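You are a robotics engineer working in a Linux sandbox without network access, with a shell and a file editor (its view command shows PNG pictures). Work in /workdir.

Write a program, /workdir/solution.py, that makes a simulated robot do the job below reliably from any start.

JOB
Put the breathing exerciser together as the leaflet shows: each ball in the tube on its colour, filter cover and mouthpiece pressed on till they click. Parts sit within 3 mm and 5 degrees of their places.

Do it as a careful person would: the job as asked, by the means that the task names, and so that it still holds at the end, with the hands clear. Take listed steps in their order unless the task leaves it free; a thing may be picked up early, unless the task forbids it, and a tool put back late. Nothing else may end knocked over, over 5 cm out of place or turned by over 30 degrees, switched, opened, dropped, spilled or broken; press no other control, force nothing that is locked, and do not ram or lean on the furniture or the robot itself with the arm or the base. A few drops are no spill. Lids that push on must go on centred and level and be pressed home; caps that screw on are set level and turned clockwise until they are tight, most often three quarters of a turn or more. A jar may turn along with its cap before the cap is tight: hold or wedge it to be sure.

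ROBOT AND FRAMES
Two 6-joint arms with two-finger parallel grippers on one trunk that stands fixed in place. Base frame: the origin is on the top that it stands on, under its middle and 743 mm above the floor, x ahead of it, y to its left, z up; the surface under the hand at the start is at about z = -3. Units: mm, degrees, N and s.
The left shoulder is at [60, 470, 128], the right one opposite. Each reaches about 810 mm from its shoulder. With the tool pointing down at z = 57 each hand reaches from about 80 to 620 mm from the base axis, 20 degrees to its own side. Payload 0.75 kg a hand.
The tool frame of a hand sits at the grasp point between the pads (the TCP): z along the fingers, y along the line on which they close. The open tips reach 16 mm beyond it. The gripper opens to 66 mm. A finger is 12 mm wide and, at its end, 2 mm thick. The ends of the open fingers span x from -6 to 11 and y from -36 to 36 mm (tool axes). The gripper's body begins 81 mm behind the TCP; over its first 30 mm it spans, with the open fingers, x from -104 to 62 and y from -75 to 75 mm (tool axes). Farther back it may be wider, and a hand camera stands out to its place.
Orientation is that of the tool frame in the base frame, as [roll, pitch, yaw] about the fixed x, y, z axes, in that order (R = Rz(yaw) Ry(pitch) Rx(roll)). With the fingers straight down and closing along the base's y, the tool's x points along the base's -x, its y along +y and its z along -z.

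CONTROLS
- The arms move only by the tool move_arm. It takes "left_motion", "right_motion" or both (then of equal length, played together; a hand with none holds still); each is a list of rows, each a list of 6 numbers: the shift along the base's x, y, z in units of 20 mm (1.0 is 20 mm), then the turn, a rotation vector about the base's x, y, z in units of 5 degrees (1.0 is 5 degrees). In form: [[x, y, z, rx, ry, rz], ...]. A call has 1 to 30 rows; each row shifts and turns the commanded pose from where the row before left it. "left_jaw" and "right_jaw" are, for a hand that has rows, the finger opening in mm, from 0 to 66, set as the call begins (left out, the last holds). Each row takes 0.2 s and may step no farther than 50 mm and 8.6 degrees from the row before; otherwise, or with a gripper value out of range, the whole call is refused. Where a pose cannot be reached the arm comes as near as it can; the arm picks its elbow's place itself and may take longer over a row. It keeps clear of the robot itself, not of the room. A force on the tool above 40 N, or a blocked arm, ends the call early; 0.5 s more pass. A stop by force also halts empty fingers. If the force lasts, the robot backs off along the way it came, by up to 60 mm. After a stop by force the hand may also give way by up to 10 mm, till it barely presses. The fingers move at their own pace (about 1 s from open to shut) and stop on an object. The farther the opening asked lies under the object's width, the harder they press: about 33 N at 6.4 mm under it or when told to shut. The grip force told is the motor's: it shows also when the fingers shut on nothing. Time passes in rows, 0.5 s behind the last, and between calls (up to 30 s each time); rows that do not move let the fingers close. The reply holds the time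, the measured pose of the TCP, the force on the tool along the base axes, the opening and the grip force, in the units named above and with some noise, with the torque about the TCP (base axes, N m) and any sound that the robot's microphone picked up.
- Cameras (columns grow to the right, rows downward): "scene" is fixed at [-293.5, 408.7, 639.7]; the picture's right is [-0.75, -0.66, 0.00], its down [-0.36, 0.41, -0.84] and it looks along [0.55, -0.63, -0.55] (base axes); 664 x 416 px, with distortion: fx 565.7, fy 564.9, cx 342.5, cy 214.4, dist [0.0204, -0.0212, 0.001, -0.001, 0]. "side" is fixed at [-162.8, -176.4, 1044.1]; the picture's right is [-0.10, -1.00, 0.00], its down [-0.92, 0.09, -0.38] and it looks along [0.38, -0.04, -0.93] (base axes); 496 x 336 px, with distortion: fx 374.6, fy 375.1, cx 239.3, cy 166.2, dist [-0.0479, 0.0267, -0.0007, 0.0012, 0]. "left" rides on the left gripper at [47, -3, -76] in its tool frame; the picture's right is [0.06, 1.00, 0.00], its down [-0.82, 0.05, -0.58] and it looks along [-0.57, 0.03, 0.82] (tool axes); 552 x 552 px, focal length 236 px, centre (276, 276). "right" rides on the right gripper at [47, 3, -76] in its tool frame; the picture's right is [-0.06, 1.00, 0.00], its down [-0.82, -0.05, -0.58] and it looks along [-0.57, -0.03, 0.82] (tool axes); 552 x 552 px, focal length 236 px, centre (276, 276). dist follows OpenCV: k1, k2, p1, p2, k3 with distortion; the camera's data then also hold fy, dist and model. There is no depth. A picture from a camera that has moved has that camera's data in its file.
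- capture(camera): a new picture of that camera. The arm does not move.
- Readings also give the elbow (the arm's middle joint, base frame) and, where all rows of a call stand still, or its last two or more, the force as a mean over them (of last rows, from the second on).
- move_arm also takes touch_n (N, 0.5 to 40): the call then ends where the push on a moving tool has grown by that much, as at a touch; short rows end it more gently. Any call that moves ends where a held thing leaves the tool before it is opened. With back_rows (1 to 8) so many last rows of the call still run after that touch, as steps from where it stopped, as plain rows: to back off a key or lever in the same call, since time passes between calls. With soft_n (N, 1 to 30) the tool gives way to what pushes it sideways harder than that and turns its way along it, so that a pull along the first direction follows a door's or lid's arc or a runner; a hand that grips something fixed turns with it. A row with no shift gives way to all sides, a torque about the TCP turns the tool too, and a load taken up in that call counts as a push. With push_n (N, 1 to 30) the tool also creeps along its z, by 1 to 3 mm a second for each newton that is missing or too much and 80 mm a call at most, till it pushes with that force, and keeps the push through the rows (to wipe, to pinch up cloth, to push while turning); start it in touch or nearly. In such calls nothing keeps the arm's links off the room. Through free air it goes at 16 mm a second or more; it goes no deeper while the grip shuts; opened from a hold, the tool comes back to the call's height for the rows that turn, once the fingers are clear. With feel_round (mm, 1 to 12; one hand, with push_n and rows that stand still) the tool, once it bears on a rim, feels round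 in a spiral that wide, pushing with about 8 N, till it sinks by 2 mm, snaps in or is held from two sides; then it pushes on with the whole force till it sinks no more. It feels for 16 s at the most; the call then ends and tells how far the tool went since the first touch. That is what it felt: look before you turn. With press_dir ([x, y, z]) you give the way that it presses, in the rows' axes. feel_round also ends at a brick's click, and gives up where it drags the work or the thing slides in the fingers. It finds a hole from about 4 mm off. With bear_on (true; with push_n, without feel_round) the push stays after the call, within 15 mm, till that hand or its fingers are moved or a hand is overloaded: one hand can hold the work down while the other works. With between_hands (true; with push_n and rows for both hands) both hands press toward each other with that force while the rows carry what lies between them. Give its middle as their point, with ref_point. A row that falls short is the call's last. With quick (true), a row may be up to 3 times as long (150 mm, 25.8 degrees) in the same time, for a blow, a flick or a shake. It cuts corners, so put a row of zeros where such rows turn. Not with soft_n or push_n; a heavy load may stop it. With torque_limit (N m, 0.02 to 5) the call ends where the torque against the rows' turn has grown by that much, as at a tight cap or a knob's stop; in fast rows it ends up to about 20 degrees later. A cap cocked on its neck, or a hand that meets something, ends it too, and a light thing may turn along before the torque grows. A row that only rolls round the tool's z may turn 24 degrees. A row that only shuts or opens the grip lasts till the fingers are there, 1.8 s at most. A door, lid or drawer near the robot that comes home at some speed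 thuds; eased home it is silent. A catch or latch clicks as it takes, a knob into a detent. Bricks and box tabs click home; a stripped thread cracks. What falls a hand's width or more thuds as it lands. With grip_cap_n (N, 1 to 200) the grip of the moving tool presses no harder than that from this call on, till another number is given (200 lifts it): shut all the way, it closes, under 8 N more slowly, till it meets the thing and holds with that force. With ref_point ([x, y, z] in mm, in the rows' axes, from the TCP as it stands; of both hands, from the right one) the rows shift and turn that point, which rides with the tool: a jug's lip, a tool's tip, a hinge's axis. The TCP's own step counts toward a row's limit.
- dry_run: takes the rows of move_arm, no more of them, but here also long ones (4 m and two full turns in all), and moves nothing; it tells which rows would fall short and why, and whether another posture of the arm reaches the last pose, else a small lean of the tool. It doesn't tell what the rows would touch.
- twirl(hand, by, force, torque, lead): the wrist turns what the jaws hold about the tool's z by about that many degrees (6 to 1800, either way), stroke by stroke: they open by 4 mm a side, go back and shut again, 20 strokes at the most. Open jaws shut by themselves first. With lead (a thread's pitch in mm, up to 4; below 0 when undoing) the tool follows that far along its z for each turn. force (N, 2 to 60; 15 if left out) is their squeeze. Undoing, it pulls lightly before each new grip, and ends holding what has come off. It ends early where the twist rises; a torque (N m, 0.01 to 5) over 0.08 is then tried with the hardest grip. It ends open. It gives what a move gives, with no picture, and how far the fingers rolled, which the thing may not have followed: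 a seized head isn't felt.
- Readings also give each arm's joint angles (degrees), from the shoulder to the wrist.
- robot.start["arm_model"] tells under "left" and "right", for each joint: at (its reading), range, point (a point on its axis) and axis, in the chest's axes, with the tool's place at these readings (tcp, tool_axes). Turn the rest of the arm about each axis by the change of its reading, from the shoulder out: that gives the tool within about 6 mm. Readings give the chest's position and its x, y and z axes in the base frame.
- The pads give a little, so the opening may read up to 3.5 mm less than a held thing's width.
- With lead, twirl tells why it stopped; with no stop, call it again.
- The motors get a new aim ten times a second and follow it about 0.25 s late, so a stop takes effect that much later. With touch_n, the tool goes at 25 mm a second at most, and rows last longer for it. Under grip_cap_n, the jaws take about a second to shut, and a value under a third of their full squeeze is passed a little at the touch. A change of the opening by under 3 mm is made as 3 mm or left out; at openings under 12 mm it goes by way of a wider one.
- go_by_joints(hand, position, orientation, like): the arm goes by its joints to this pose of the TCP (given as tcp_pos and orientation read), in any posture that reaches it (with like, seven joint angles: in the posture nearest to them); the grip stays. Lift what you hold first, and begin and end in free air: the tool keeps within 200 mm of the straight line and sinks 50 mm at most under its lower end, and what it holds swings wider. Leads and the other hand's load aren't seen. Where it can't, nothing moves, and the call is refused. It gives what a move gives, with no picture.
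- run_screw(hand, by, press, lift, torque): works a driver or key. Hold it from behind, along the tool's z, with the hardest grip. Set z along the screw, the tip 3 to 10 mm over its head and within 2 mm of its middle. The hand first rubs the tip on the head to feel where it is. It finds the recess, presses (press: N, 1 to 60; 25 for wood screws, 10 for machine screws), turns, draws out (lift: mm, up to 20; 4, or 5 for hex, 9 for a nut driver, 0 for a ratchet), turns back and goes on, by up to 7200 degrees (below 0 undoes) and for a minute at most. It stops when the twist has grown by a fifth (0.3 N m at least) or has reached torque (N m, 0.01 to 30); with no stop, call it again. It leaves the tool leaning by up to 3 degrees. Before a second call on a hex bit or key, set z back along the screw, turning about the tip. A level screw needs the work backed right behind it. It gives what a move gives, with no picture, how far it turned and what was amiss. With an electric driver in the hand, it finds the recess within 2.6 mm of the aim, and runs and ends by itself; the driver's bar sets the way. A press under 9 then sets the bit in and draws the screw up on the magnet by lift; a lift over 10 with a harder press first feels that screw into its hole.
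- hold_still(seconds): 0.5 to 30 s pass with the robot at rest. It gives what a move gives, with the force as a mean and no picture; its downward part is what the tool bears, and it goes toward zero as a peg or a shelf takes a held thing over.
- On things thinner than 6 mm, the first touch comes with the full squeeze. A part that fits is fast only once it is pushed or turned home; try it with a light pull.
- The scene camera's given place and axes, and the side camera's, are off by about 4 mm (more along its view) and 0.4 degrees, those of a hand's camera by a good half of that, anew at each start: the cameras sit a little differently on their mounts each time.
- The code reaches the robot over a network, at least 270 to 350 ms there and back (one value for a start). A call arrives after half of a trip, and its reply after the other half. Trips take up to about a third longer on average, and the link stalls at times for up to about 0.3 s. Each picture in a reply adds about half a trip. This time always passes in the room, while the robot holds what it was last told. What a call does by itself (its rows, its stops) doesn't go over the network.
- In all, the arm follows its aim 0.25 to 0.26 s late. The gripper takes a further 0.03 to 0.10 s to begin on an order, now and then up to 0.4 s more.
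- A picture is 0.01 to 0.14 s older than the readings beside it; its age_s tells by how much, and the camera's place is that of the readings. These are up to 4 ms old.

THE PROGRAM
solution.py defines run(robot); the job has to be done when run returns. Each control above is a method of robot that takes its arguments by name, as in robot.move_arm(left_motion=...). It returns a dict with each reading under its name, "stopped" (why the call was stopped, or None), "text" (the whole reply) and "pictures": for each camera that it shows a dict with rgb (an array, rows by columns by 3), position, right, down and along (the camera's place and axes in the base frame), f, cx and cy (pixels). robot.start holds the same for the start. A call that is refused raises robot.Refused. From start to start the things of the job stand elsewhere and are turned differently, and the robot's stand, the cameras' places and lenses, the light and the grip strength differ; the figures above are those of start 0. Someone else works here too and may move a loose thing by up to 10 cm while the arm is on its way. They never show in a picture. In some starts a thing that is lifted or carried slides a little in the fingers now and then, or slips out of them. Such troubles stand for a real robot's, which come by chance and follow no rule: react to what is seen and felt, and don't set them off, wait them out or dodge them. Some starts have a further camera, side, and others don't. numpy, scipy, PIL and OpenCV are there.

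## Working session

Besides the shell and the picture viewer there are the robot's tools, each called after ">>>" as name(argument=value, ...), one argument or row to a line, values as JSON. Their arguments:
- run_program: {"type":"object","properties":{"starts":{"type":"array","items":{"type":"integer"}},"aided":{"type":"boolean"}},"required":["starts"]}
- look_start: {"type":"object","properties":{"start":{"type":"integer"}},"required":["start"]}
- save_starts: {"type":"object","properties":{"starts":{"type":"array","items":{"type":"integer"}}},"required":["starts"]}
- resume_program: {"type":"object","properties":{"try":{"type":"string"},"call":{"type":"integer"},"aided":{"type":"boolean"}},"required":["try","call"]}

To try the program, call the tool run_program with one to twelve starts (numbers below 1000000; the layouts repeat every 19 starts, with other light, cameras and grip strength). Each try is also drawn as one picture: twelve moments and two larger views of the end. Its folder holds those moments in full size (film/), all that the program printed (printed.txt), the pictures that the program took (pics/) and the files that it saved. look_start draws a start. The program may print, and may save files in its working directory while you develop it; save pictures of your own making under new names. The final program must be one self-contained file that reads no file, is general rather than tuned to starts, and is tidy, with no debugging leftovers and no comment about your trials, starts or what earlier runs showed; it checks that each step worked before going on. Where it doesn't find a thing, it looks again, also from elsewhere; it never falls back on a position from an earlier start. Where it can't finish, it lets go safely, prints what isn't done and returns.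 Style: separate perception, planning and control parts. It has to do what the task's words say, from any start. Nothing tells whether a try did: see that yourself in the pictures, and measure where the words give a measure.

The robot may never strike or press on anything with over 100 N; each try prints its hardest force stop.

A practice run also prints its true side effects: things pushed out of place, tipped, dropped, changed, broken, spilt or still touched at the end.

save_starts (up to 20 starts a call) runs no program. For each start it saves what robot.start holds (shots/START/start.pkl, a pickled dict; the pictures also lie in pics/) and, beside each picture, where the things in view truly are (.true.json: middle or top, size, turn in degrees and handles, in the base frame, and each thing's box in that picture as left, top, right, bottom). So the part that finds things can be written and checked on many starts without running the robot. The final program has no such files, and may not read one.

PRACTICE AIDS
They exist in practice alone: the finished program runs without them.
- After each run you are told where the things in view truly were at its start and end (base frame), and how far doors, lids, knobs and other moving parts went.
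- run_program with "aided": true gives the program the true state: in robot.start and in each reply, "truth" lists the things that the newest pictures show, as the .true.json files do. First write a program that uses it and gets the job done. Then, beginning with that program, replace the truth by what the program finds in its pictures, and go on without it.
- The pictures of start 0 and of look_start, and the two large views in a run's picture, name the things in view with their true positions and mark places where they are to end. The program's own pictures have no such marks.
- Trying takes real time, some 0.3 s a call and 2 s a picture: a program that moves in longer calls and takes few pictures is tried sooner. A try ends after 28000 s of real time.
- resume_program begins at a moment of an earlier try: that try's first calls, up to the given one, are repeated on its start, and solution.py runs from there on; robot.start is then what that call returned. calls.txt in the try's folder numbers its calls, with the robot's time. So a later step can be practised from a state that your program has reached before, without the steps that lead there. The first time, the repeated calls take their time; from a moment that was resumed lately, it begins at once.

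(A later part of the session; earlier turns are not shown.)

View /workdir/tmp/a.png

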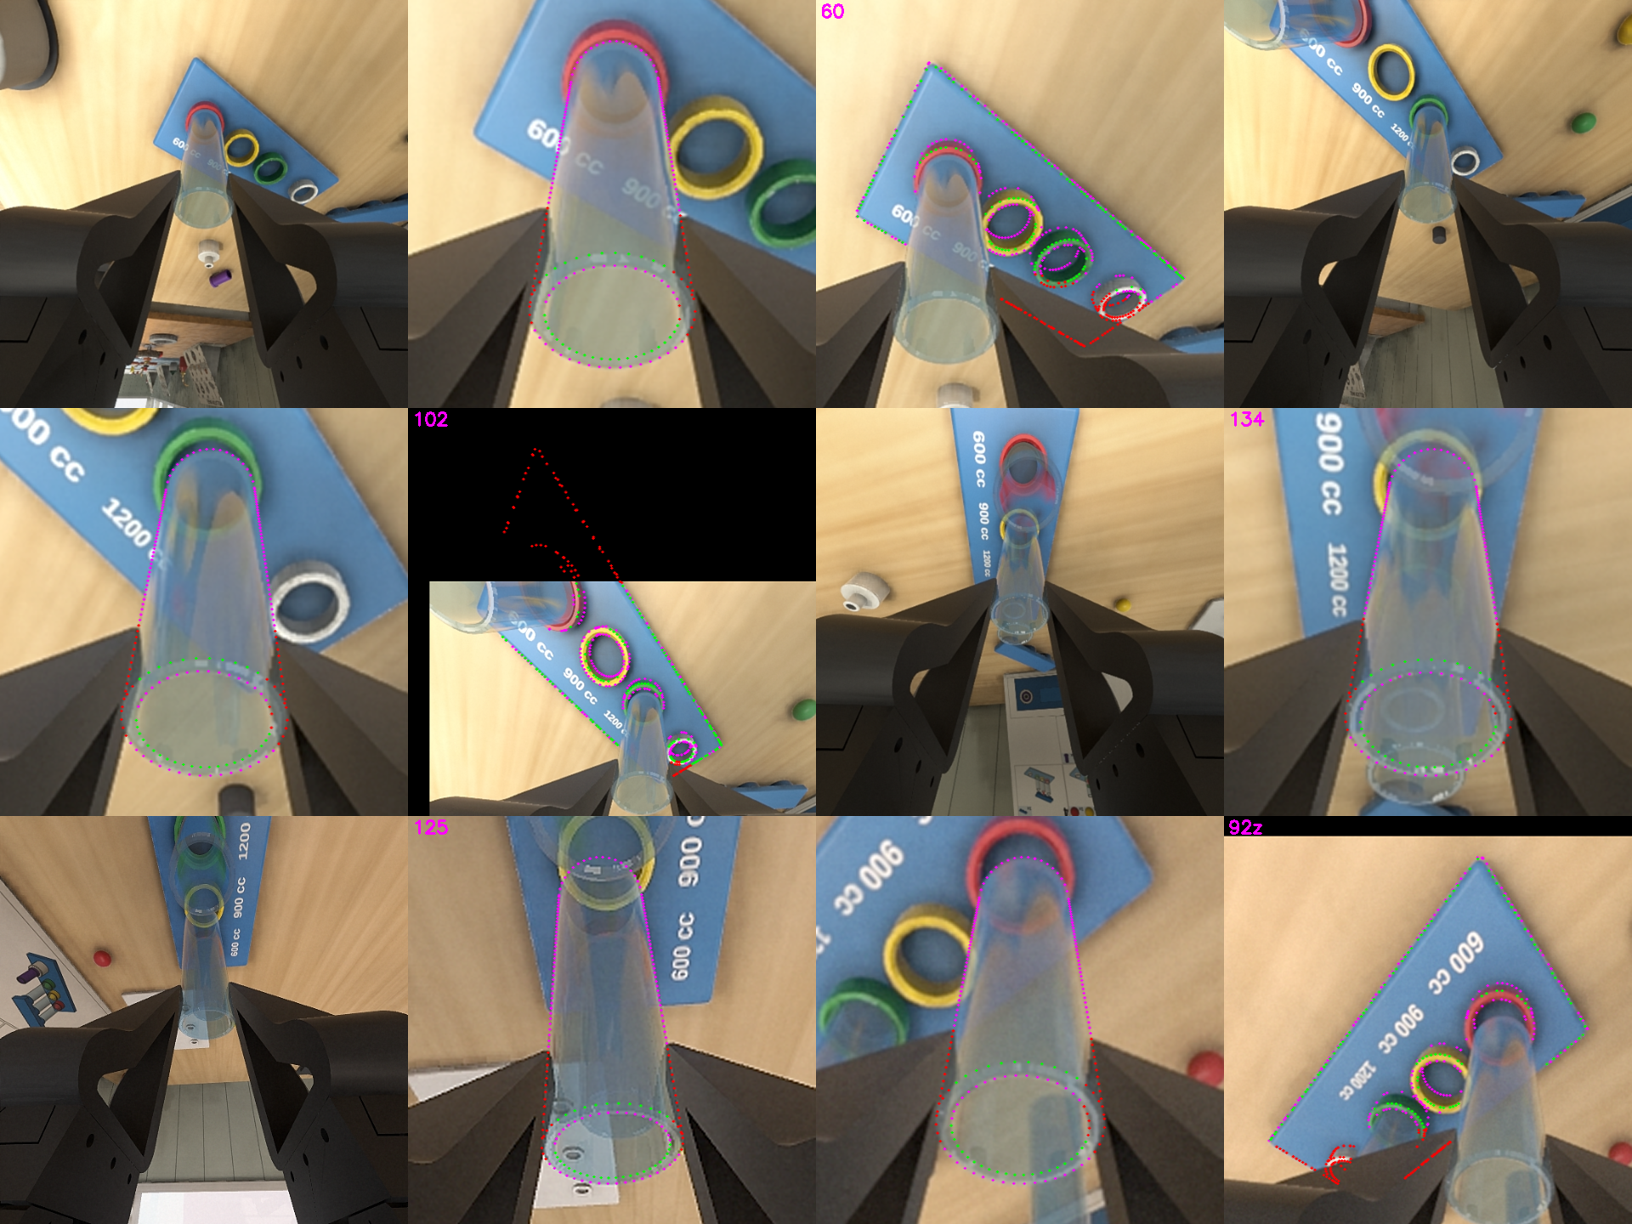

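```bash
cd /workdir && ls -la src exp && cat build.sh && cat src/a_geometry.py src/b_arm_model.py src/c_shapes.py
```

```text
exp:
total 152
drwxr-xr-x  2 agent agent 4096 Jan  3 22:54 .
drwxr-xr-x 10 agent agent 4096 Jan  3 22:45 ..
-rw-r--r--  1 agent agent  500 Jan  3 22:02 an1.py
-rw-r--r--  1 agent agent 4929 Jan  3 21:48 ba0.py
-rw-r--r--  1 agent agent 4442 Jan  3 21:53 ba1.py
-rw-r--r--  1 agent agent 1011 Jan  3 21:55 ba2.py
-rw-r--r--  1 agent agent 3461 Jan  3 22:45 dev.py
-rw-r--r--  1 agent agent  964 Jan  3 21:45 e1.py
-rw-r--r--  1 agent agent 2294 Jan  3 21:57 e2.py
-rw-r--r--  1 agent agent 1736 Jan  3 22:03 e3.py
-rw-r--r--  1 agent agent 1384 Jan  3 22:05 e4.py
-rw-r--r--  1 agent agent 1270 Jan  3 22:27 e5.py
-rw-r--r--  1 agent agent 2545 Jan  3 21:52 fit0.py
-rw-r--r--  1 agent agent 1628 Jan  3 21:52 fit1.py
-rw-r--r--  1 agent agent 1727 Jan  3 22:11 id1.py
-rw-r--r--  1 agent agent 1557 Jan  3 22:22 id2.py
-rw-r--r--  1 agent agent 1560 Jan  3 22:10 lay.py
-rw-r--r--  1 agent agent 3330 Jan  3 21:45 lib0.py
-rw-r--r--  1 agent agent 2995 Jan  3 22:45 off.py
-rw-r--r--  1 agent agent 1285 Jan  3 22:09 ortho.py
-rw-r--r--  1 agent agent  452 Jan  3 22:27 rec.py
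-rw-r--r--  1 agent agent 2281 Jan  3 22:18 t_cal.py
-rw-r--r--  1 agent agent 1871 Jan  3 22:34 t_cal2.py
-rw-r--r--  1 agent agent 1132 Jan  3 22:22 t_carve.py
-rw-r--r--  1 agent agent 1198 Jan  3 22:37 t_col.py
-rw-r--r--  1 agent agent 2079 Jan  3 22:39 t_dim.py
-rw-r--r--  1 agent agent 2425 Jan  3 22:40 t_dim2.py
-rw-r--r--  1 agent agent 1295 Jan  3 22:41 t_dim3.py
-rw-r--r--  1 agent agent 2034 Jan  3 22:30 t_fing.py
-rw-r--r--  1 agent agent  710 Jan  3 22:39 t_fit.py
-rw-r--r--  1 agent agent  932 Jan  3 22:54 t_lead.py
-rw-r--r--  1 agent agent 1900 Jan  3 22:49 t_plan.py
-rw-r--r--  1 agent agent 1084 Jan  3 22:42 t_search.py
-rw-r--r--  1 agent agent 1119 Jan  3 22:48 t_world.py
-rw-r--r--  1 agent agent  676 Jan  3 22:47 t_x.py
-rw-r--r--  1 agent agent  683 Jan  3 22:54 v.py

src:
total 104
drwxr-xr-x  2 agent agent  4096 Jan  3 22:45 .
drwxr-xr-x 10 agent agent  4096 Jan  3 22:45 ..
-rw-r--r--  1 agent agent  2889 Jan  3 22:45 a_geometry.py
-rw-r--r--  1 agent agent  3726 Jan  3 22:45 b_arm_model.py
-rw-r--r--  1 agent agent  9510 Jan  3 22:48 c_shapes.py
-rw-r--r--  1 agent agent  4387 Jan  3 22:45 d_views.py
-rw-r--r--  1 agent agent  8879 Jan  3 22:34 e_calibration.py
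-rw-r--r--  1 agent agent  6208 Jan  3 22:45 f_fitting.py
-rw-r--r--  1 agent agent  8085 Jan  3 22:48 g_search.py
-rw-r--r--  1 agent agent  3610 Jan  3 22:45 h_world.py
-rw-r--r--  1 agent agent 14104 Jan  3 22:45 i_planning.py
-rw-r--r--  1 agent agent  7584 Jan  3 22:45 j_control.py
-rw-r--r--  1 agent agent  9676 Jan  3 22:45 k_job.py
#!/bin/bash
cd /workdir; cat src/*.py > solution.py; [ "$1" = final ] || cat exp/dev.py >> solution.py; python -m py_compile solution.py && wc -l solution.py
"""Puts the breathing exerciser together.

Sections: geometry, arm model, shapes, perception, planning, control and the job itself.
Lengths are in mm and angles in radians; a pose is a 4 x 4 matrix in the base frame.
"""
import itertools
from dataclasses import dataclass
from functools import cache, cached_property

import cv2
import numpy as np
from scipy import ndimage, sparse
from scipy.optimize import nnls
from scipy.sparse.csgraph import connected_components
from scipy.spatial.transform import Rotation

# ======================================================================================
# Geometry
# ======================================================================================

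DEG = np.pi / 180
X, Y, Z = range(3)
UP = np.array([0.0, 0.0, 1.0])


def norm(v):
    return np.linalg.norm(v, axis=-1)


def unit(v):
    return v / (norm(v)[..., None] + 1e-12)


def make_pose(rotation=np.eye(3), position=np.zeros(3)):
    rotation, position = np.asarray(rotation), np.asarray(position)
    pose = np.zeros(np.broadcast_shapes(rotation.shape[:-2], position.shape[:-1]) + (4, 4))
    pose[..., :3, :3], pose[..., :3, 3], pose[..., 3, 3] = rotation, position, 1
    return pose


def shift(x=0.0, y=0.0, z=0.0):
    return make_pose(position=np.stack(np.broadcast_arrays(x, y, z), -1))


def turn(axis, angle):
    i, j = (axis + 1) % 3, (axis + 2) % 3
    pose = np.tile(np.eye(4), np.shape(angle) + (1, 1))
    pose[..., i, i] = pose[..., j, j] = np.cos(angle)
    pose[..., j, i], pose[..., i, j] = np.sin(angle), -np.sin(angle)
    return pose


def inverse(pose):
    back = np.swapaxes(pose[..., :3, :3], -1, -2)
    return make_pose(back, -(back @ pose[..., :3, 3:])[..., 0])


def apply(pose, points):
    """Points (n, 3) under one pose, or under each of a stack of poses."""
    return points @ np.swapaxes(pose[..., :3, :3], -1, -2) + pose[..., None, :3, 3]


def nudge(pose, step):
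    """The pose shifted by step[:3] and turned about its origin by the vector step[3:]."""
    step = np.asarray(step, float)
    spin = Rotation.from_rotvec(step[..., 3:]).as_matrix()
    return make_pose(spin @ pose[..., :3, :3], pose[..., :3, 3] + step[..., :3])


def step_between(start, end):
    """The step for which nudge(start, step) is end."""
    spin = Rotation.from_matrix(end[..., :3, :3] @ np.swapaxes(start[..., :3, :3], -1, -2))
    return np.concatenate([end[..., :3, 3] - start[..., :3, 3], spin.as_rotvec()], -1)


def swing(start, end):
    """The shortest turn, as a vector, that takes one direction to another."""
    axis = np.cross(start, end)
    return unit(axis) * np.arctan2(norm(axis), start @ end)


def cross_matrix(v):
    return np.cross(np.eye(3), v[..., None, :])


def grid(*axes):
    """All combinations of the values, one to a row."""
    return np.stack(np.meshgrid(*axes, indexing="ij"), -1).reshape(-1, len(axes)).astype(float)


# ======================================================================================
# Arm model
# ======================================================================================

HANDS = ("left", "right")
SHOULDER = {"left": np.array([60.0, 470.0, 128.0]), "right": np.array([60.0, -470.0, 128.0])}
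JOINT_AXES = (Z, Y, Y, Z, Y, Z)
UPPER_ARM, ELBOW_OFFSET, FOREARM, HAND_LENGTH = 300.0, 60.0, 300.0, 199.7
LINKS = shift([0, ELBOW_OFFSET, 0, 0, 0, 0], 0, [0, UPPER_ARM, FOREARM, 0, 0, HAND_LENGTH])
# The part of each joint's range that keeps off its stops and off singular postures.
JOINT_LOW, JOINT_HIGH = DEG * np.array([[-150, -70, 33, -160, 16, -165],
                                        [150, 66, 168, 160, 120, 165]])


def nominal_joints(hand, tool):
    """Joint angles of the ideal arm for tool poses; NaN where they are out of reach."""
    wrist = tool[..., :3, 3] - HAND_LENGTH * tool[..., :3, Z] - SHOULDER[hand]
    upper, kink = np.hypot(UPPER_ARM, ELBOW_OFFSET), np.arctan2(ELBOW_OFFSET, UPPER_ARM)
    cosine = (norm(wrist) ** 2 - upper ** 2 - FOREARM ** 2) / (2 * upper * FOREARM)
    bend = np.arccos(np.where(abs(cosine) <= 1, cosine, np.nan))
    waist = np.arctan2(wrist[..., Y], wrist[..., X])
    lean = (np.arctan2(norm(wrist[..., :2]), wrist[..., Z])
            - np.arctan2(FOREARM * np.sin(bend), upper + FOREARM * np.cos(bend)))
    rest = turn(Y, -lean - bend) @ turn(Z, -waist) @ tool
    return np.stack([waist, lean - kink, bend + kink,
                     np.arctan2(rest[..., Y, Z], rest[..., X, Z]),
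                     np.arccos(np.clip(rest[..., Z, Z], -1, 1)),
                     np.arctan2(rest[..., Z, Y], -rest[..., Z, X])], -1)


def joint_margin(joints):
    """How far the joints are from leaving their ranges; below zero outside them."""
    return np.nan_to_num(np.minimum(joints - JOINT_LOW, JOINT_HIGH - joints).min(-1), nan=-1.0)


class ArmModel:
    """Where an arm truly is for given joint readings.

    errors holds a small shift and turn ahead of each joint and, last, of the camera's mount.
    """

    def __init__(self, hand, mount=np.eye(4)):
        self.hand, self.nominal_mount = hand, mount
        self.errors = np.zeros((7, 6))

    @property
    def mount(self):
        return nudge(self.nominal_mount, self.errors[6])

    def move_by(self, move):
        shoulder = make_pose(position=SHOULDER[self.hand])
        self.errors[0] = step_between(shoulder, move @ nudge(shoulder, self.errors[0]))

    def frames(self, joints):
        """The frame of each joint, ahead of its turn, and last that of the tool."""
        pose, frames = make_pose(position=SHOULDER[self.hand]), []
        for k, error in enumerate(nudge(np.eye(4), self.errors[:6])):
            frames.append(pose @ error)
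            pose = frames[-1] @ turn(JOINT_AXES[k], joints[..., k]) @ LINKS[k]
        return np.stack(np.broadcast_arrays(*frames, pose), -3)

    def tool(self, joints):
        return self.frames(joints)[..., 6, :, :]

    def camera(self, joints):
        return self.tool(joints) @ self.mount

    def joints(self, tool):
        """The joint readings at which the tool has the given poses."""
        wanted = joints = nominal_joints(self.hand, tool)
        for _ in range(4):
            error = wanted - nominal_joints(self.hand, self.tool(joints))
            joints = joints + (error + np.pi) % (2 * np.pi) - np.pi
        return joints

    def jacobian(self, joints, point):
        """Shift of a point that rides on the tool, and the tool's turn, for each joint."""
        frames = self.frames(joints)[:6]
        axes = frames[range(6), :3, JOINT_AXES]
        return np.hstack([np.cross(axes, point - frames[:, :3, 3]), axes]).T


# ======================================================================================
# Shapes
# ======================================================================================

@dataclass(eq=False)
class Solid:
    """A profile of (r, z) corners, anticlockwise, swept round a point or round a rectangle."""

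    colour: str
    profile: list
    centre: tuple = (0, 0)
    core: tuple = (0, 0)

    def __post_init__(self):
        self.profile = np.array(self.profile, float)
        self.radius, self.top = self.profile.max(0)
        self.bottom = self.profile[:, 1].min()

    def sweep(self, pitch):
        """Places on the core, each with the outward headings before and after it."""
        steps = max(2, round(self.radius * np.pi / 2 / pitch))
        corners = np.array([(1, 1), (-1, 1), (-1, -1), (1, -1)]) * self.core
        stations = []
        for k, (corner, following) in enumerate(zip(corners, np.roll(corners, -1, 0))):
            headings = (k + np.linspace(0, 1, steps + 1)) * np.pi / 2
            stations += [(*corner, a, b) for a, b in zip(headings, headings[1:])]
            stations += [(*place, headings[-1], headings[-1])
                         for place in spaced(corner, following, pitch)]
        return np.array(stations)

    def edges(self, pitch):
        """Points on the edges between facets, each with both facets' normals: (n, 3, 3)."""
        stations = self.sweep(pitch)
        origin = np.c_[stations[:, :2] + self.centre, np.zeros(len(stations))]
        before, after = stations[:, 2:].T
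        middle = (before + after) / 2

        def around(heading, r, z):
            return np.c_[r * np.cos(heading), r * np.sin(heading), np.full(len(heading), z)]

        sides = np.roll(self.profile, -1, 0) - self.profile
        normals = unit(sides[:, ::-1] * [1, -1])
        edges = []
        for k, corner in enumerate(self.profile):
            if corner[0] > 0:
                edges.append(np.stack([origin + around(middle, *corner),
                                       around(middle, *normals[k - 1]),
                                       around(middle, *normals[k])], 1))
            if normals[k][0] > 0:
                for place in spaced(corner, corner + sides[k], pitch):
                    edges.append(np.stack([origin + around(middle, *place),
                                           around(before, *normals[k]),
                                           around(after, *normals[k])], 1)[after > before])
        return np.vstack(edges)

    def outward(self, points):
        """How far points lie outside the core, seen from above."""
        beyond = abs(points[..., :2] - self.centre) - self.core
        a, b = beyond[..., 0], beyond[..., 1]
        return np.hypot(np.maximum(a, 0), np.maximum(b, 0)) + np.minimum(np.maximum(a, b), 0)

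    def distance(self, points):
        """Signed distance to the solid with its profile filled out to a rectangle."""
        a = self.outward(points) - self.radius
        b = np.maximum(points[..., Z] - self.top, self.bottom - points[..., Z])
        return np.hypot(np.maximum(a, 0), np.maximum(b, 0)) + np.minimum(np.maximum(a, b), 0)

    def contains(self, points):
        r, z = np.maximum(self.outward(points), 1e-3), points[..., Z]
        inside = np.zeros(r.shape, bool)
        for (r0, z0), (r1, z1) in zip(self.profile, np.roll(self.profile, -1, 0)):
            if z0 != z1:
                inside ^= ((z0 > z) != (z1 > z)) & (r < r0 + (z - z0) * (r1 - r0) / (z1 - z0))
        return inside


def spaced(start, end, pitch):
    """The middles of the pieces, each about pitch long, into which a line divides."""
    count = round(norm(end - start) / pitch)
    return start + (end - start) * (np.arange(count)[:, None] + 0.5) / max(count, 1)


def ring(colour, inner, outer, bottom, top, bevels=(0, 0, 0, 0), **where):
    """A tube, or with inner 0 a rod or a slab. Bevels go anticlockwise from the outer foot."""
    a, b, c, d = bevels
    corners = [(outer - a, bottom), (outer, bottom + a), (outer, top - b), (outer - b, top),
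               (inner + c, top), (inner, top - c), (inner, bottom + d), (inner + d, bottom)]
    return Solid(colour, list(dict.fromkeys(corners)), **where)


@dataclass(eq=False)
class Shape:
    """A kind of thing. Its origin is the middle of its foot and z is up, as it is assembled.

    tilts lists the angles (degrees about x) at which it can rest on a table.
    """

    name: str
    solids: list
    tilts: tuple = (0,)
    pitch: float = 1.5

    @cached_property
    def edges(self):
        return np.vstack([solid.edges(self.pitch) for solid in self.solids])

    @cached_property
    def edge_colours(self):
        return [solid.colour for solid in self.solids for _ in solid.edges(self.pitch)]

    @cached_property
    def height(self):
        return max(solid.top for solid in self.solids)

    @cached_property
    def half_size(self):
        return abs(self.edges[:, 0] - UP * self.height / 2).max(0)

    @property
    def colour(self):
        return self.solids[0].colour

    @property
    def is_round(self):
        return not any(self.solids[0].core)

    @cached_property
    def rests(self):
        """Its poses on the table, with its middle over the origin."""
        poses = turn(X, np.array(self.tilts) * DEG) @ shift(z=-self.height / 2)
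        return shift(z=-apply(poses, self.edges[:, 0])[..., Z].min(1)) @ poses

    def distance(self, points):
        return np.min([solid.distance(points) for solid in self.solids], 0)

    def contains(self, points):
        return np.any([solid.contains(points) for solid in self.solids], 0)


@dataclass(eq=False)
class Thing:
    shape: Shape
    pose: np.ndarray

    @property
    def middle(self):
        return self.pose[:3, 3] + self.pose[:3, Z] * self.shape.height / 2

    @property
    def lowest(self):
        return apply(self.pose, self.shape.edges[:, 0])[:, Z].min()

    def distance(self, points):
        return self.shape.distance(apply(inverse(self.pose), points))


PLATE, COLLAR_DEPTH, COVER_SHOULDER, BOARD_PLATE = 10.0, 14.0, 28.0, 8.0
TUBE_SOCKETS = {"red": (-75.0, 8.0), "yellow": (-30.0, 8.0), "green": (15.0, 8.0)}
FILTER_SOCKET = (78.0, 8.0)

BASE = Shape("base",
             [ring("blue", 0, 2.5, 0, PLATE, (0.5, 0.5, 0, 0), core=(107.5, 42.5))]
             + [ring(colour, 14.4, 18, PLATE, 26, centre=at) for colour, at in TUBE_SOCKETS.items()]
             + [ring("white", 12.5, 16, PLATE, 24, centre=FILTER_SOCKET)], pitch=2.5)
TUBE = Shape("tube", [ring("clear", 11.5, 14, 0, 100)], tilts=(0, 90), pitch=2.0)
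BALLS = {colour: Shape(colour + " ball",
                       [Solid(colour, [(10 * np.sin(a).round(6), 10 - 10 * np.cos(a))
                                       for a in np.linspace(0, np.pi, 17)])], pitch=2.0)
         for colour in TUBE_SOCKETS}
BRIDGE = Shape("bridge",
               [ring("blue", 0, 2, COLLAR_DEPTH, 22, (0.5, 0.5, 0, 0), core=(64, 17))]
               + [ring("blue", 14.5, 18, 0, COLLAR_DEPTH, centre=(x, 0)) for x in (-45, 0, 45)],
               tilts=(0, 86, 180), pitch=2.0)
FILTER = Shape("filter", [ring("dark", 0, 11.8, 0, 24)], tilts=(0, 90))
COVER = Shape("filter cover",
              [Solid("white", [(20, 0), (20, 26.75), (18.75, COVER_SHOULDER), (5, COVER_SHOULDER),
                               (5, 25), (16.5, 25), (16.5, 0)]),
               ring("white", 4.8, 7.8, COVER_SHOULDER, 44, (0, 0.9, 0, 0))], tilts=(0, 90, 126))
MOUTHPIECE = Shape("mouthpiece", [ring("purple", 8, 14.5, 0, 6, (0, 0, 0, 1.4)),
                                  ring("purple", 8, 11.3, 6, 50)], tilts=(94, 0, 180))

BOARD = Shape("drying board",
              [ring("white", 0, 2, 0, BOARD_PLATE, (0, 1.2, 0, 0), core=(98, 63))]
              + [ring("white", 0, 8, BOARD_PLATE, 22, centre=(x, 32)) for x in (-60, 0, 60)]
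              + [ring("white", 5, 8, BOARD_PLATE, 11, centre=(x, -30)) for x in (-60, 0, 60)],
              pitch=3.0)
POT = Shape("pot", [ring("clay", 0, 55, 0, 90)], pitch=5.0)
PLANT = Shape("plant", [ring("green", 0, 100, 0, 260)], pitch=20.0)
LEAFLET_LEAN = 30 * DEG
LEAFLET = Shape("leaflet", [ring("white", 0, 1, 0, 1, core=(209, 149))], pitch=6.0)
STAND = Shape("leaflet's stand", [ring("white", 0, 1, -240, 1, core=(209, 153))], pitch=40.0)
PEDESTAL = Shape("pedestal", [ring("dark", 0, 1, 0, 12, core=(160, 109), centre=(-50, 0)),
                              ring("dark", 0, 108, 0, 28), ring("dark", 0, 68, 0, 175)], pitch=40.0)
MAST = Shape("mast", [ring("dark", 0, 60, 0, 110), ring("dark", 0, 45, 0, 800)], pitch=40.0)


@dataclass(eq=False)
class Seat:
    """A part's place on the base.

    The part engages over the last depth mm, and is let go drop mm above its place.
    """

    name: str
    shape: Shape
    place: tuple
    depth: float
    drop: float = 0.0
    clicks: bool = False


# The leaflet's steps, in their order; within a step the order is free.
STEPS = [
    [Seat(f"tube on {colour}", TUBE, (*at, PLATE), 16) for colour, at in TUBE_SOCKETS.items()],
    [Seat(f"{colour} ball", BALLS[colour], (*at, PLATE), 0, drop=98)
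     for colour, at in TUBE_SOCKETS.items()],
    [Seat("bridge", BRIDGE, (*TUBE_SOCKETS["yellow"], PLATE + TUBE.height - COLLAR_DEPTH),
          COLLAR_DEPTH)],
    [Seat("filter", FILTER, (*FILTER_SOCKET, PLATE), 14)],
    [Seat("filter cover", COVER, (*FILTER_SOCKET, PLATE), 24, clicks=True)],
    [Seat("mouthpiece", MOUTHPIECE, (*FILTER_SOCKET, PLATE + COVER_SHOULDER), 16, clicks=True)],
]
```

```bash
cd /workdir && cat src/d_views.py src/e_calibration.py
```

```text
# ======================================================================================
# Perception: pictures
# ======================================================================================

# Corners of the finger on the tool's +y side, with the gripper shut.
FINGER = np.vstack([grid((-1.5, 9), (0, 1), (16,)), grid((-24, 22), (4, 26), (-34,)),
                    grid((-26, 29), (4, 27), (-46,)), grid((-21, 24), (5, 27), (-72,))])
# The outline of that finger's end, as its camera sees it.
FINGERTIP = np.array([(12.7, 9.33, -4), (8.83, 0, 16), (-1.44, 0, 16), (-7.8, 1.5, -4)])
# For each colour, the middle and spread of: log(red / green), log(blue / green) and
# log(green / the table's green).
COLOURS = {
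    "wood": ((0.18, -0.31, -0.1), (0.06, 0.1, 0.35)),
    "clear": ((-0.1, -0.03, -0.3), (0.1, 0.11, 0.25)),
    "white": ((0.03, -0.07, 0.05), (0.04, 0.06, 0.28)),
    "dark": ((0.05, -0.05, -1.25), (0.09, 0.11, 0.3)),
    "blue": ((-0.45, 0.29, -0.4), (0.12, 0.09, 0.4)),
    "purple": ((0.41, 0.59, -0.9), (0.13, 0.2, 0.45)),
    "red": ((1.05, -0.12, -1.0), (0.25, 0.12, 0.45)),
    "yellow": ((0.2, -1.17, -0.1), (0.1, 0.25, 0.4)),
    "green": ((-0.52, -0.58, -0.5), (0.2, 0.2, 0.5)),
    "clay": ((0.7, -0.55, -1.2), (0.12, 0.15, 0.4)),
}
LABEL = {colour: k + 1 for k, colour in enumerate(COLOURS)}


class View:
    """A picture from a hand's camera, with the joint readings at which it was taken."""

    def __init__(self, picture, model, gap):
        self.rgb, self.model, self.gap = np.ascontiguousarray(picture["rgb"]), model, gap
        self.lens = np.array([[picture["f"], 0, picture["cx"] - 0.5],
                              [0, picture["f"], picture["cy"] - 0.5], [0, 0, 1]])
        self.joints = nominal_joints(model.hand, picture_pose(picture) @ inverse(model.nominal_mount))
        self.locate()

    def locate(self):
        self.pose = self.model.camera(self.joints)

    def pixels(self, local):
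        """Where points that are given in the camera's own frame show."""
        return local[..., :2] / np.maximum(local[..., Z:], 1) * self.lens[0, 0] + self.lens[:2, 2]

    def project(self, points):
        return self.pixels(apply(inverse(self.pose), points))

    @cached_property
    def clear(self):
        """1 where the picture isn't covered by the hand's own fingers."""
        clear = np.zeros(self.rgb.shape[:2], np.uint8)
        clear[2:-24, 2:-2] = 1
        for outline in finger_outlines(self.model, self.gap):
            cv2.fillConvexPoly(clear, np.int32(np.round(outline * self.lens[0, 0] + self.lens[:2, 2])), 0)
        return clear

    @cached_property
    def labels(self):
        """The label of each pixel's colour, judged against the table's; 0 on fingers and glare."""
        red, green, blue = cv2.split(np.log(cv2.GaussianBlur(self.rgb + np.float32(4), (0, 0), 0.6)))
        tones, table = np.array([red - green, blue - green, green]), [*COLOURS["wood"][0][:2], 0]
        wood = (abs(tones[0] - table[0]) < 0.1) & (abs(tones[1] - table[1]) < 0.13) & (self.clear > 0)
        if wood.any():
            tones -= (np.median(tones[:, wood], 1) - table)[:, None, None]
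        misfit = [(((tones - middle[:, None, None]) / spread[:, None, None]) ** 2).sum(0)
                  + 2 * np.log(spread).sum() for middle, spread in np.float32([*COLOURS.values()])]
        labels = (np.argmin(misfit, 0) + 1).astype(np.uint8) * self.clear
        return labels * ~((labels == LABEL["white"]) & (self.rgb[..., 0] > 243))

    def labels_at(self, points):
        local = apply(inverse(self.pose), points)
        return sample(self.labels, self.pixels(local)[None], cv2.INTER_NEAREST)[0] * (local[:, Z] > 1)


def finger_outlines(model, gap):
    """What each finger covers of its hand's picture, at a focal length of 1."""
    for side in (-1, 1):
        corners = apply(inverse(model.mount), (FINGER + [0, gap / 2, 0]) * [1, side, 1])
        yield cv2.convexHull(np.float32(corners[:, :2] / np.maximum(corners[:, Z:], 1)))


def picture_pose(picture):
    axes = np.array([picture["right"], picture["down"], picture["along"]]).T
    return make_pose(Rotation.from_matrix(axes).as_matrix(), picture["position"])


def sample(image, pixels, blend=cv2.INTER_LINEAR):
    """The image at pixel positions (n, m, 2); zero outside it."""
    return cv2.remap(image, pixels.astype(np.float32), None, blend)


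# ======================================================================================
# Perception: calibrating the arms from their own pictures
# ======================================================================================

def locate_mount(views):
    """Sets where one hand's camera sits, from where its open fingertips show."""
    view, model = views[0], views[0].model
    picture = np.percentile([v.rgb[..., 0] for v in views], 65, axis=0).astype(np.float32)
    lines = [((FINGERTIP + [0, view.gap / 2, 0]) * [1, side, 1])[::side] for side in (-1, 1)]
    ends = np.array([pair for line in lines for pair in zip(line, line[1:])])
    points = np.vstack([a + (b - a) * np.linspace(0.15, 0.85, 10)[:, None] for a, b in ends])
    along = np.repeat(ends[:, 1] - ends[:, 0], 10, 0)
    for reach in (20, 10, 5, 3, 3):
        axes, local = model.mount[:3, :3], apply(inverse(model.mount), points)
        planes = np.cross(local, along @ axes)
        planes /= norm(planes[:, :2])[:, None]
        offsets = np.arange(-reach, reach, 0.25)
        lanes = view.pixels(local)[:, None] + planes[:, None, :2] * offsets[:, None]
        miss = offsets[ndimage.gaussian_filter1d(sample(picture, lanes), 3, order=1).argmax(1)]
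        weight = 1 / (1 + (3 * miss / reach) ** 2)
        slopes = -planes @ axes.T * view.lens[0, 0] / local[:, Z:]
        model.errors[6, :3] += np.linalg.lstsq(slopes * weight[:, None], miss * weight)[0]


def detect_features(view):
    sift = cv2.SIFT_create(2000, contrastThreshold=0.012, enable_precise_upscale=True)
    grey = cv2.cvtColor(view.rgb, cv2.COLOR_RGB2GRAY)
    clear = cv2.erode(view.clear, np.ones((9, 9)))
    spots, codes = sift.detectAndCompute(grey, clear)
    if codes is None:
        return np.zeros((0, 3)), np.zeros((0, 128), np.float32)
    return (np.array([(*spot.pt, spot.size) for spot in spots]),
            np.sqrt(codes / (codes.sum(1, keepdims=True) + 1e-6)))


def match_features(first, second, lens):
    """Index pairs of features that are each other's clear best and fit one camera motion."""
    none = np.zeros((0, 2), int)
    if min(len(first[0]), len(second[0])) < 20:
        return none
    likeness = first[1] @ second[1].T
    mine, best, best_back = np.arange(len(likeness)), likeness.argmax(1), likeness.argmax(0)
    top = likeness[mine, best]
    likeness[mine, best] = 0
    pairs = np.c_[mine, best][(best_back[best] == mine) & (1 - top < 0.62 * (1 - likeness.max(1)))]
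    if len(pairs) < 16:
        return none
    _, fits = cv2.findEssentialMat(first[0][pairs[:, 0], :2], second[0][pairs[:, 1], :2], lens,
                                   cv2.USAC_FAST, 0.99, 1.0)
    return none if fits is None or fits.sum() < 14 else pairs[fits[:, 0] > 0]


def feature_tracks(views):
    """For each sighting of a point that shows in several views: view, point, pixel and size."""
    features = [detect_features(view) for view in views]
    first = np.cumsum([0] + [len(spots) for spots, _ in features])
    links = np.vstack([match_features(features[i], features[j], views[i].lens) + first[[i, j]]
                       for i, j in itertools.combinations(range(len(views)), 2)])
    graph = sparse.coo_matrix((np.ones(len(links)), links.T), (first[-1], first[-1]))
    point = connected_components(graph, directed=False)[1]
    view = np.repeat(np.arange(len(views)), np.diff(first))
    _, group, count = np.unique(point * len(views) + view, return_inverse=True, return_counts=True)
    keep = count[group] == 1
    keep &= np.bincount(point, keep)[point] >= 3
    spots = np.vstack([spots for spots, _ in features])[keep]
    return view[keep], np.unique(point[keep], return_inverse=True)[1], spots[:, :2], spots[:, 2]


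def sum_by(index, values):
    total = np.zeros((index.max() + 1,) + values.shape[1:])
    np.add.at(total, index, values)
    return total


def block_rows(blocks, columns, count):
    """A sparse matrix with one block in each block row, in the given block column."""
    shape = (blocks.shape[0] * blocks.shape[1], count * blocks.shape[2])
    return sparse.bsr_matrix((blocks, columns, np.arange(len(blocks) + 1)), shape).tocsr()


class Calibration:
    """Bundle adjustment of both arms' errors and of the points that their cameras saw."""

    MIDDLE = np.array([300.0, 0.0, 250.0])

    def __init__(self, views, models):
        self.views, self.models = views, models
        self.view, self.point, self.pixel, size = feature_tracks(views)
        self.blur = np.maximum(1, size / 4)
        lenses = np.array([view.lens for view in views])[self.view]
        self.focal = lenses[:, 0, :1]
        self.slope = (self.pixel - lenses[:, :2, 2]) / self.focal
        spread = np.tile([1.0] * 3 + [0.4 * DEG] * 3, (7, 1))
        spread[range(6), 3 + np.array(JOINT_AXES)] = 3 * DEG
        spread[6] = [0.3] * 3 + [0.2 * DEG] * 3
        self.stiffness = np.tile(spread.ravel() ** -2, len(HANDS))
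        self.expected = self.errors() * np.tile(np.repeat([0] * 6 + [1], 6), len(HANDS))
        self.points = self.point_spread = self.miss = None

    def errors(self):
        return np.concatenate([self.models[hand].errors.ravel() for hand in HANDS])

    def solve(self):
        """Updates the arm models and returns the well-fixed points."""
        for step in range(26):
            if step in (0, 6, 9):
                self.triangulate(trust=0.99999 if step else 0.97)
            self.improve(tolerance=max(0.45, 20 * 0.65 ** step))
        good = np.bincount(self.point, self.miss < 1)
        return self.points[(good >= 3) & (self.point_spread < 2.5)]

    def triangulate(self, trust):
        cameras = np.array([view.pose for view in self.views])[self.view]
        rays = unit(np.einsum("nij,nj->ni", cameras[:, :3, :3],
                              np.c_[self.slope, np.ones(len(cameras))]))
        reach = cameras[:, Z, 3] / np.maximum(-rays[:, Z], 0.3)
        guess = cameras[:, :3, 3] + rays * reach[:, None]
        across = np.eye(3) - trust * rays[:, :, None] * rays[:, None, :]
        self.points = np.linalg.solve(sum_by(self.point, across),
                                      sum_by(self.point, across @ guess[..., None]))[..., 0]

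    def camera_by_errors(self):
        """How each view's camera shifts and turns with each of the arms' errors."""
        result = np.zeros((len(self.views), 6, len(HANDS), 7, 6))
        for rows, view in zip(result, self.views):
            frames = view.model.frames(view.joints)
            levers = frames[:, :3, 3] - view.pose[:3, 3]
            levers[6] = 0
            own = rows[:, HANDS.index(view.model.hand)]
            for k, axes in enumerate(frames[:, :3, :3]):
                own[:, k] = np.block([[axes, cross_matrix(levers[k]) @ axes], [0 * axes, axes]])
        return result.reshape(6 * len(self.views), -1)

    def improve(self, tolerance):
        cameras = np.array([view.pose for view in self.views])[self.view]
        back = cameras[:, :3, :3].transpose(0, 2, 1)
        sight = self.points[self.point] - cameras[:, :3, 3]
        local = (back @ sight[..., None])[..., 0]
        depth = np.maximum(local[:, Z:], 20)
        slope = local[:, :2] / depth
        miss = (slope - self.slope) * self.focal
        self.miss = norm(miss)
        weight = ((1 + (self.miss / self.blur / tolerance) ** 2) ** -0.7
                  * (local[:, Z] > 20) / (0.3 * self.blur))[:, None]
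        by_point = (back[:, :2] - slope[..., None] * back[:, 2:]) * (
            self.focal * weight / depth)[..., None]
        by_camera = np.concatenate([-by_point, by_point @ cross_matrix(sight)], 2)
        distance = norm(self.points - self.MIDDLE)
        spread = np.linalg.inv(sum_by(self.point, by_point.transpose(0, 2, 1) @ by_point)
                               + np.eye(3) / (3 * distance[:, None, None]) ** 2)
        self.point_spread = np.sqrt(np.trace(spread, axis1=1, axis2=2))

        count, residual = len(self.points), (miss * weight).ravel()
        a = block_rows(by_camera, self.view, len(self.views))
        b = block_rows(by_point, self.point, count)
        spread, mixed = block_rows(spread, np.arange(count), count), a.T @ b
        chain = self.camera_by_errors()
        normal = chain.T @ (a.T @ a - mixed @ spread @ mixed.T).toarray() @ chain
        pull = chain.T @ (a.T @ residual - mixed @ (spread @ (b.T @ residual)))
        change = -np.linalg.solve(normal + np.diag(self.stiffness),
                                  pull + self.stiffness * (self.errors() - self.expected))
        moves = -(spread @ (b.T @ residual + mixed.T @ (chain @ change))).reshape(-1, 3)
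        self.points += moves * np.minimum(1, 0.3 * distance / (norm(moves) + 1e-9))[:, None]
        for hand, part in zip(HANDS, change.reshape(len(HANDS), 7, 6)):
            self.models[hand].errors += part
        for view in self.views:
            view.locate()
```

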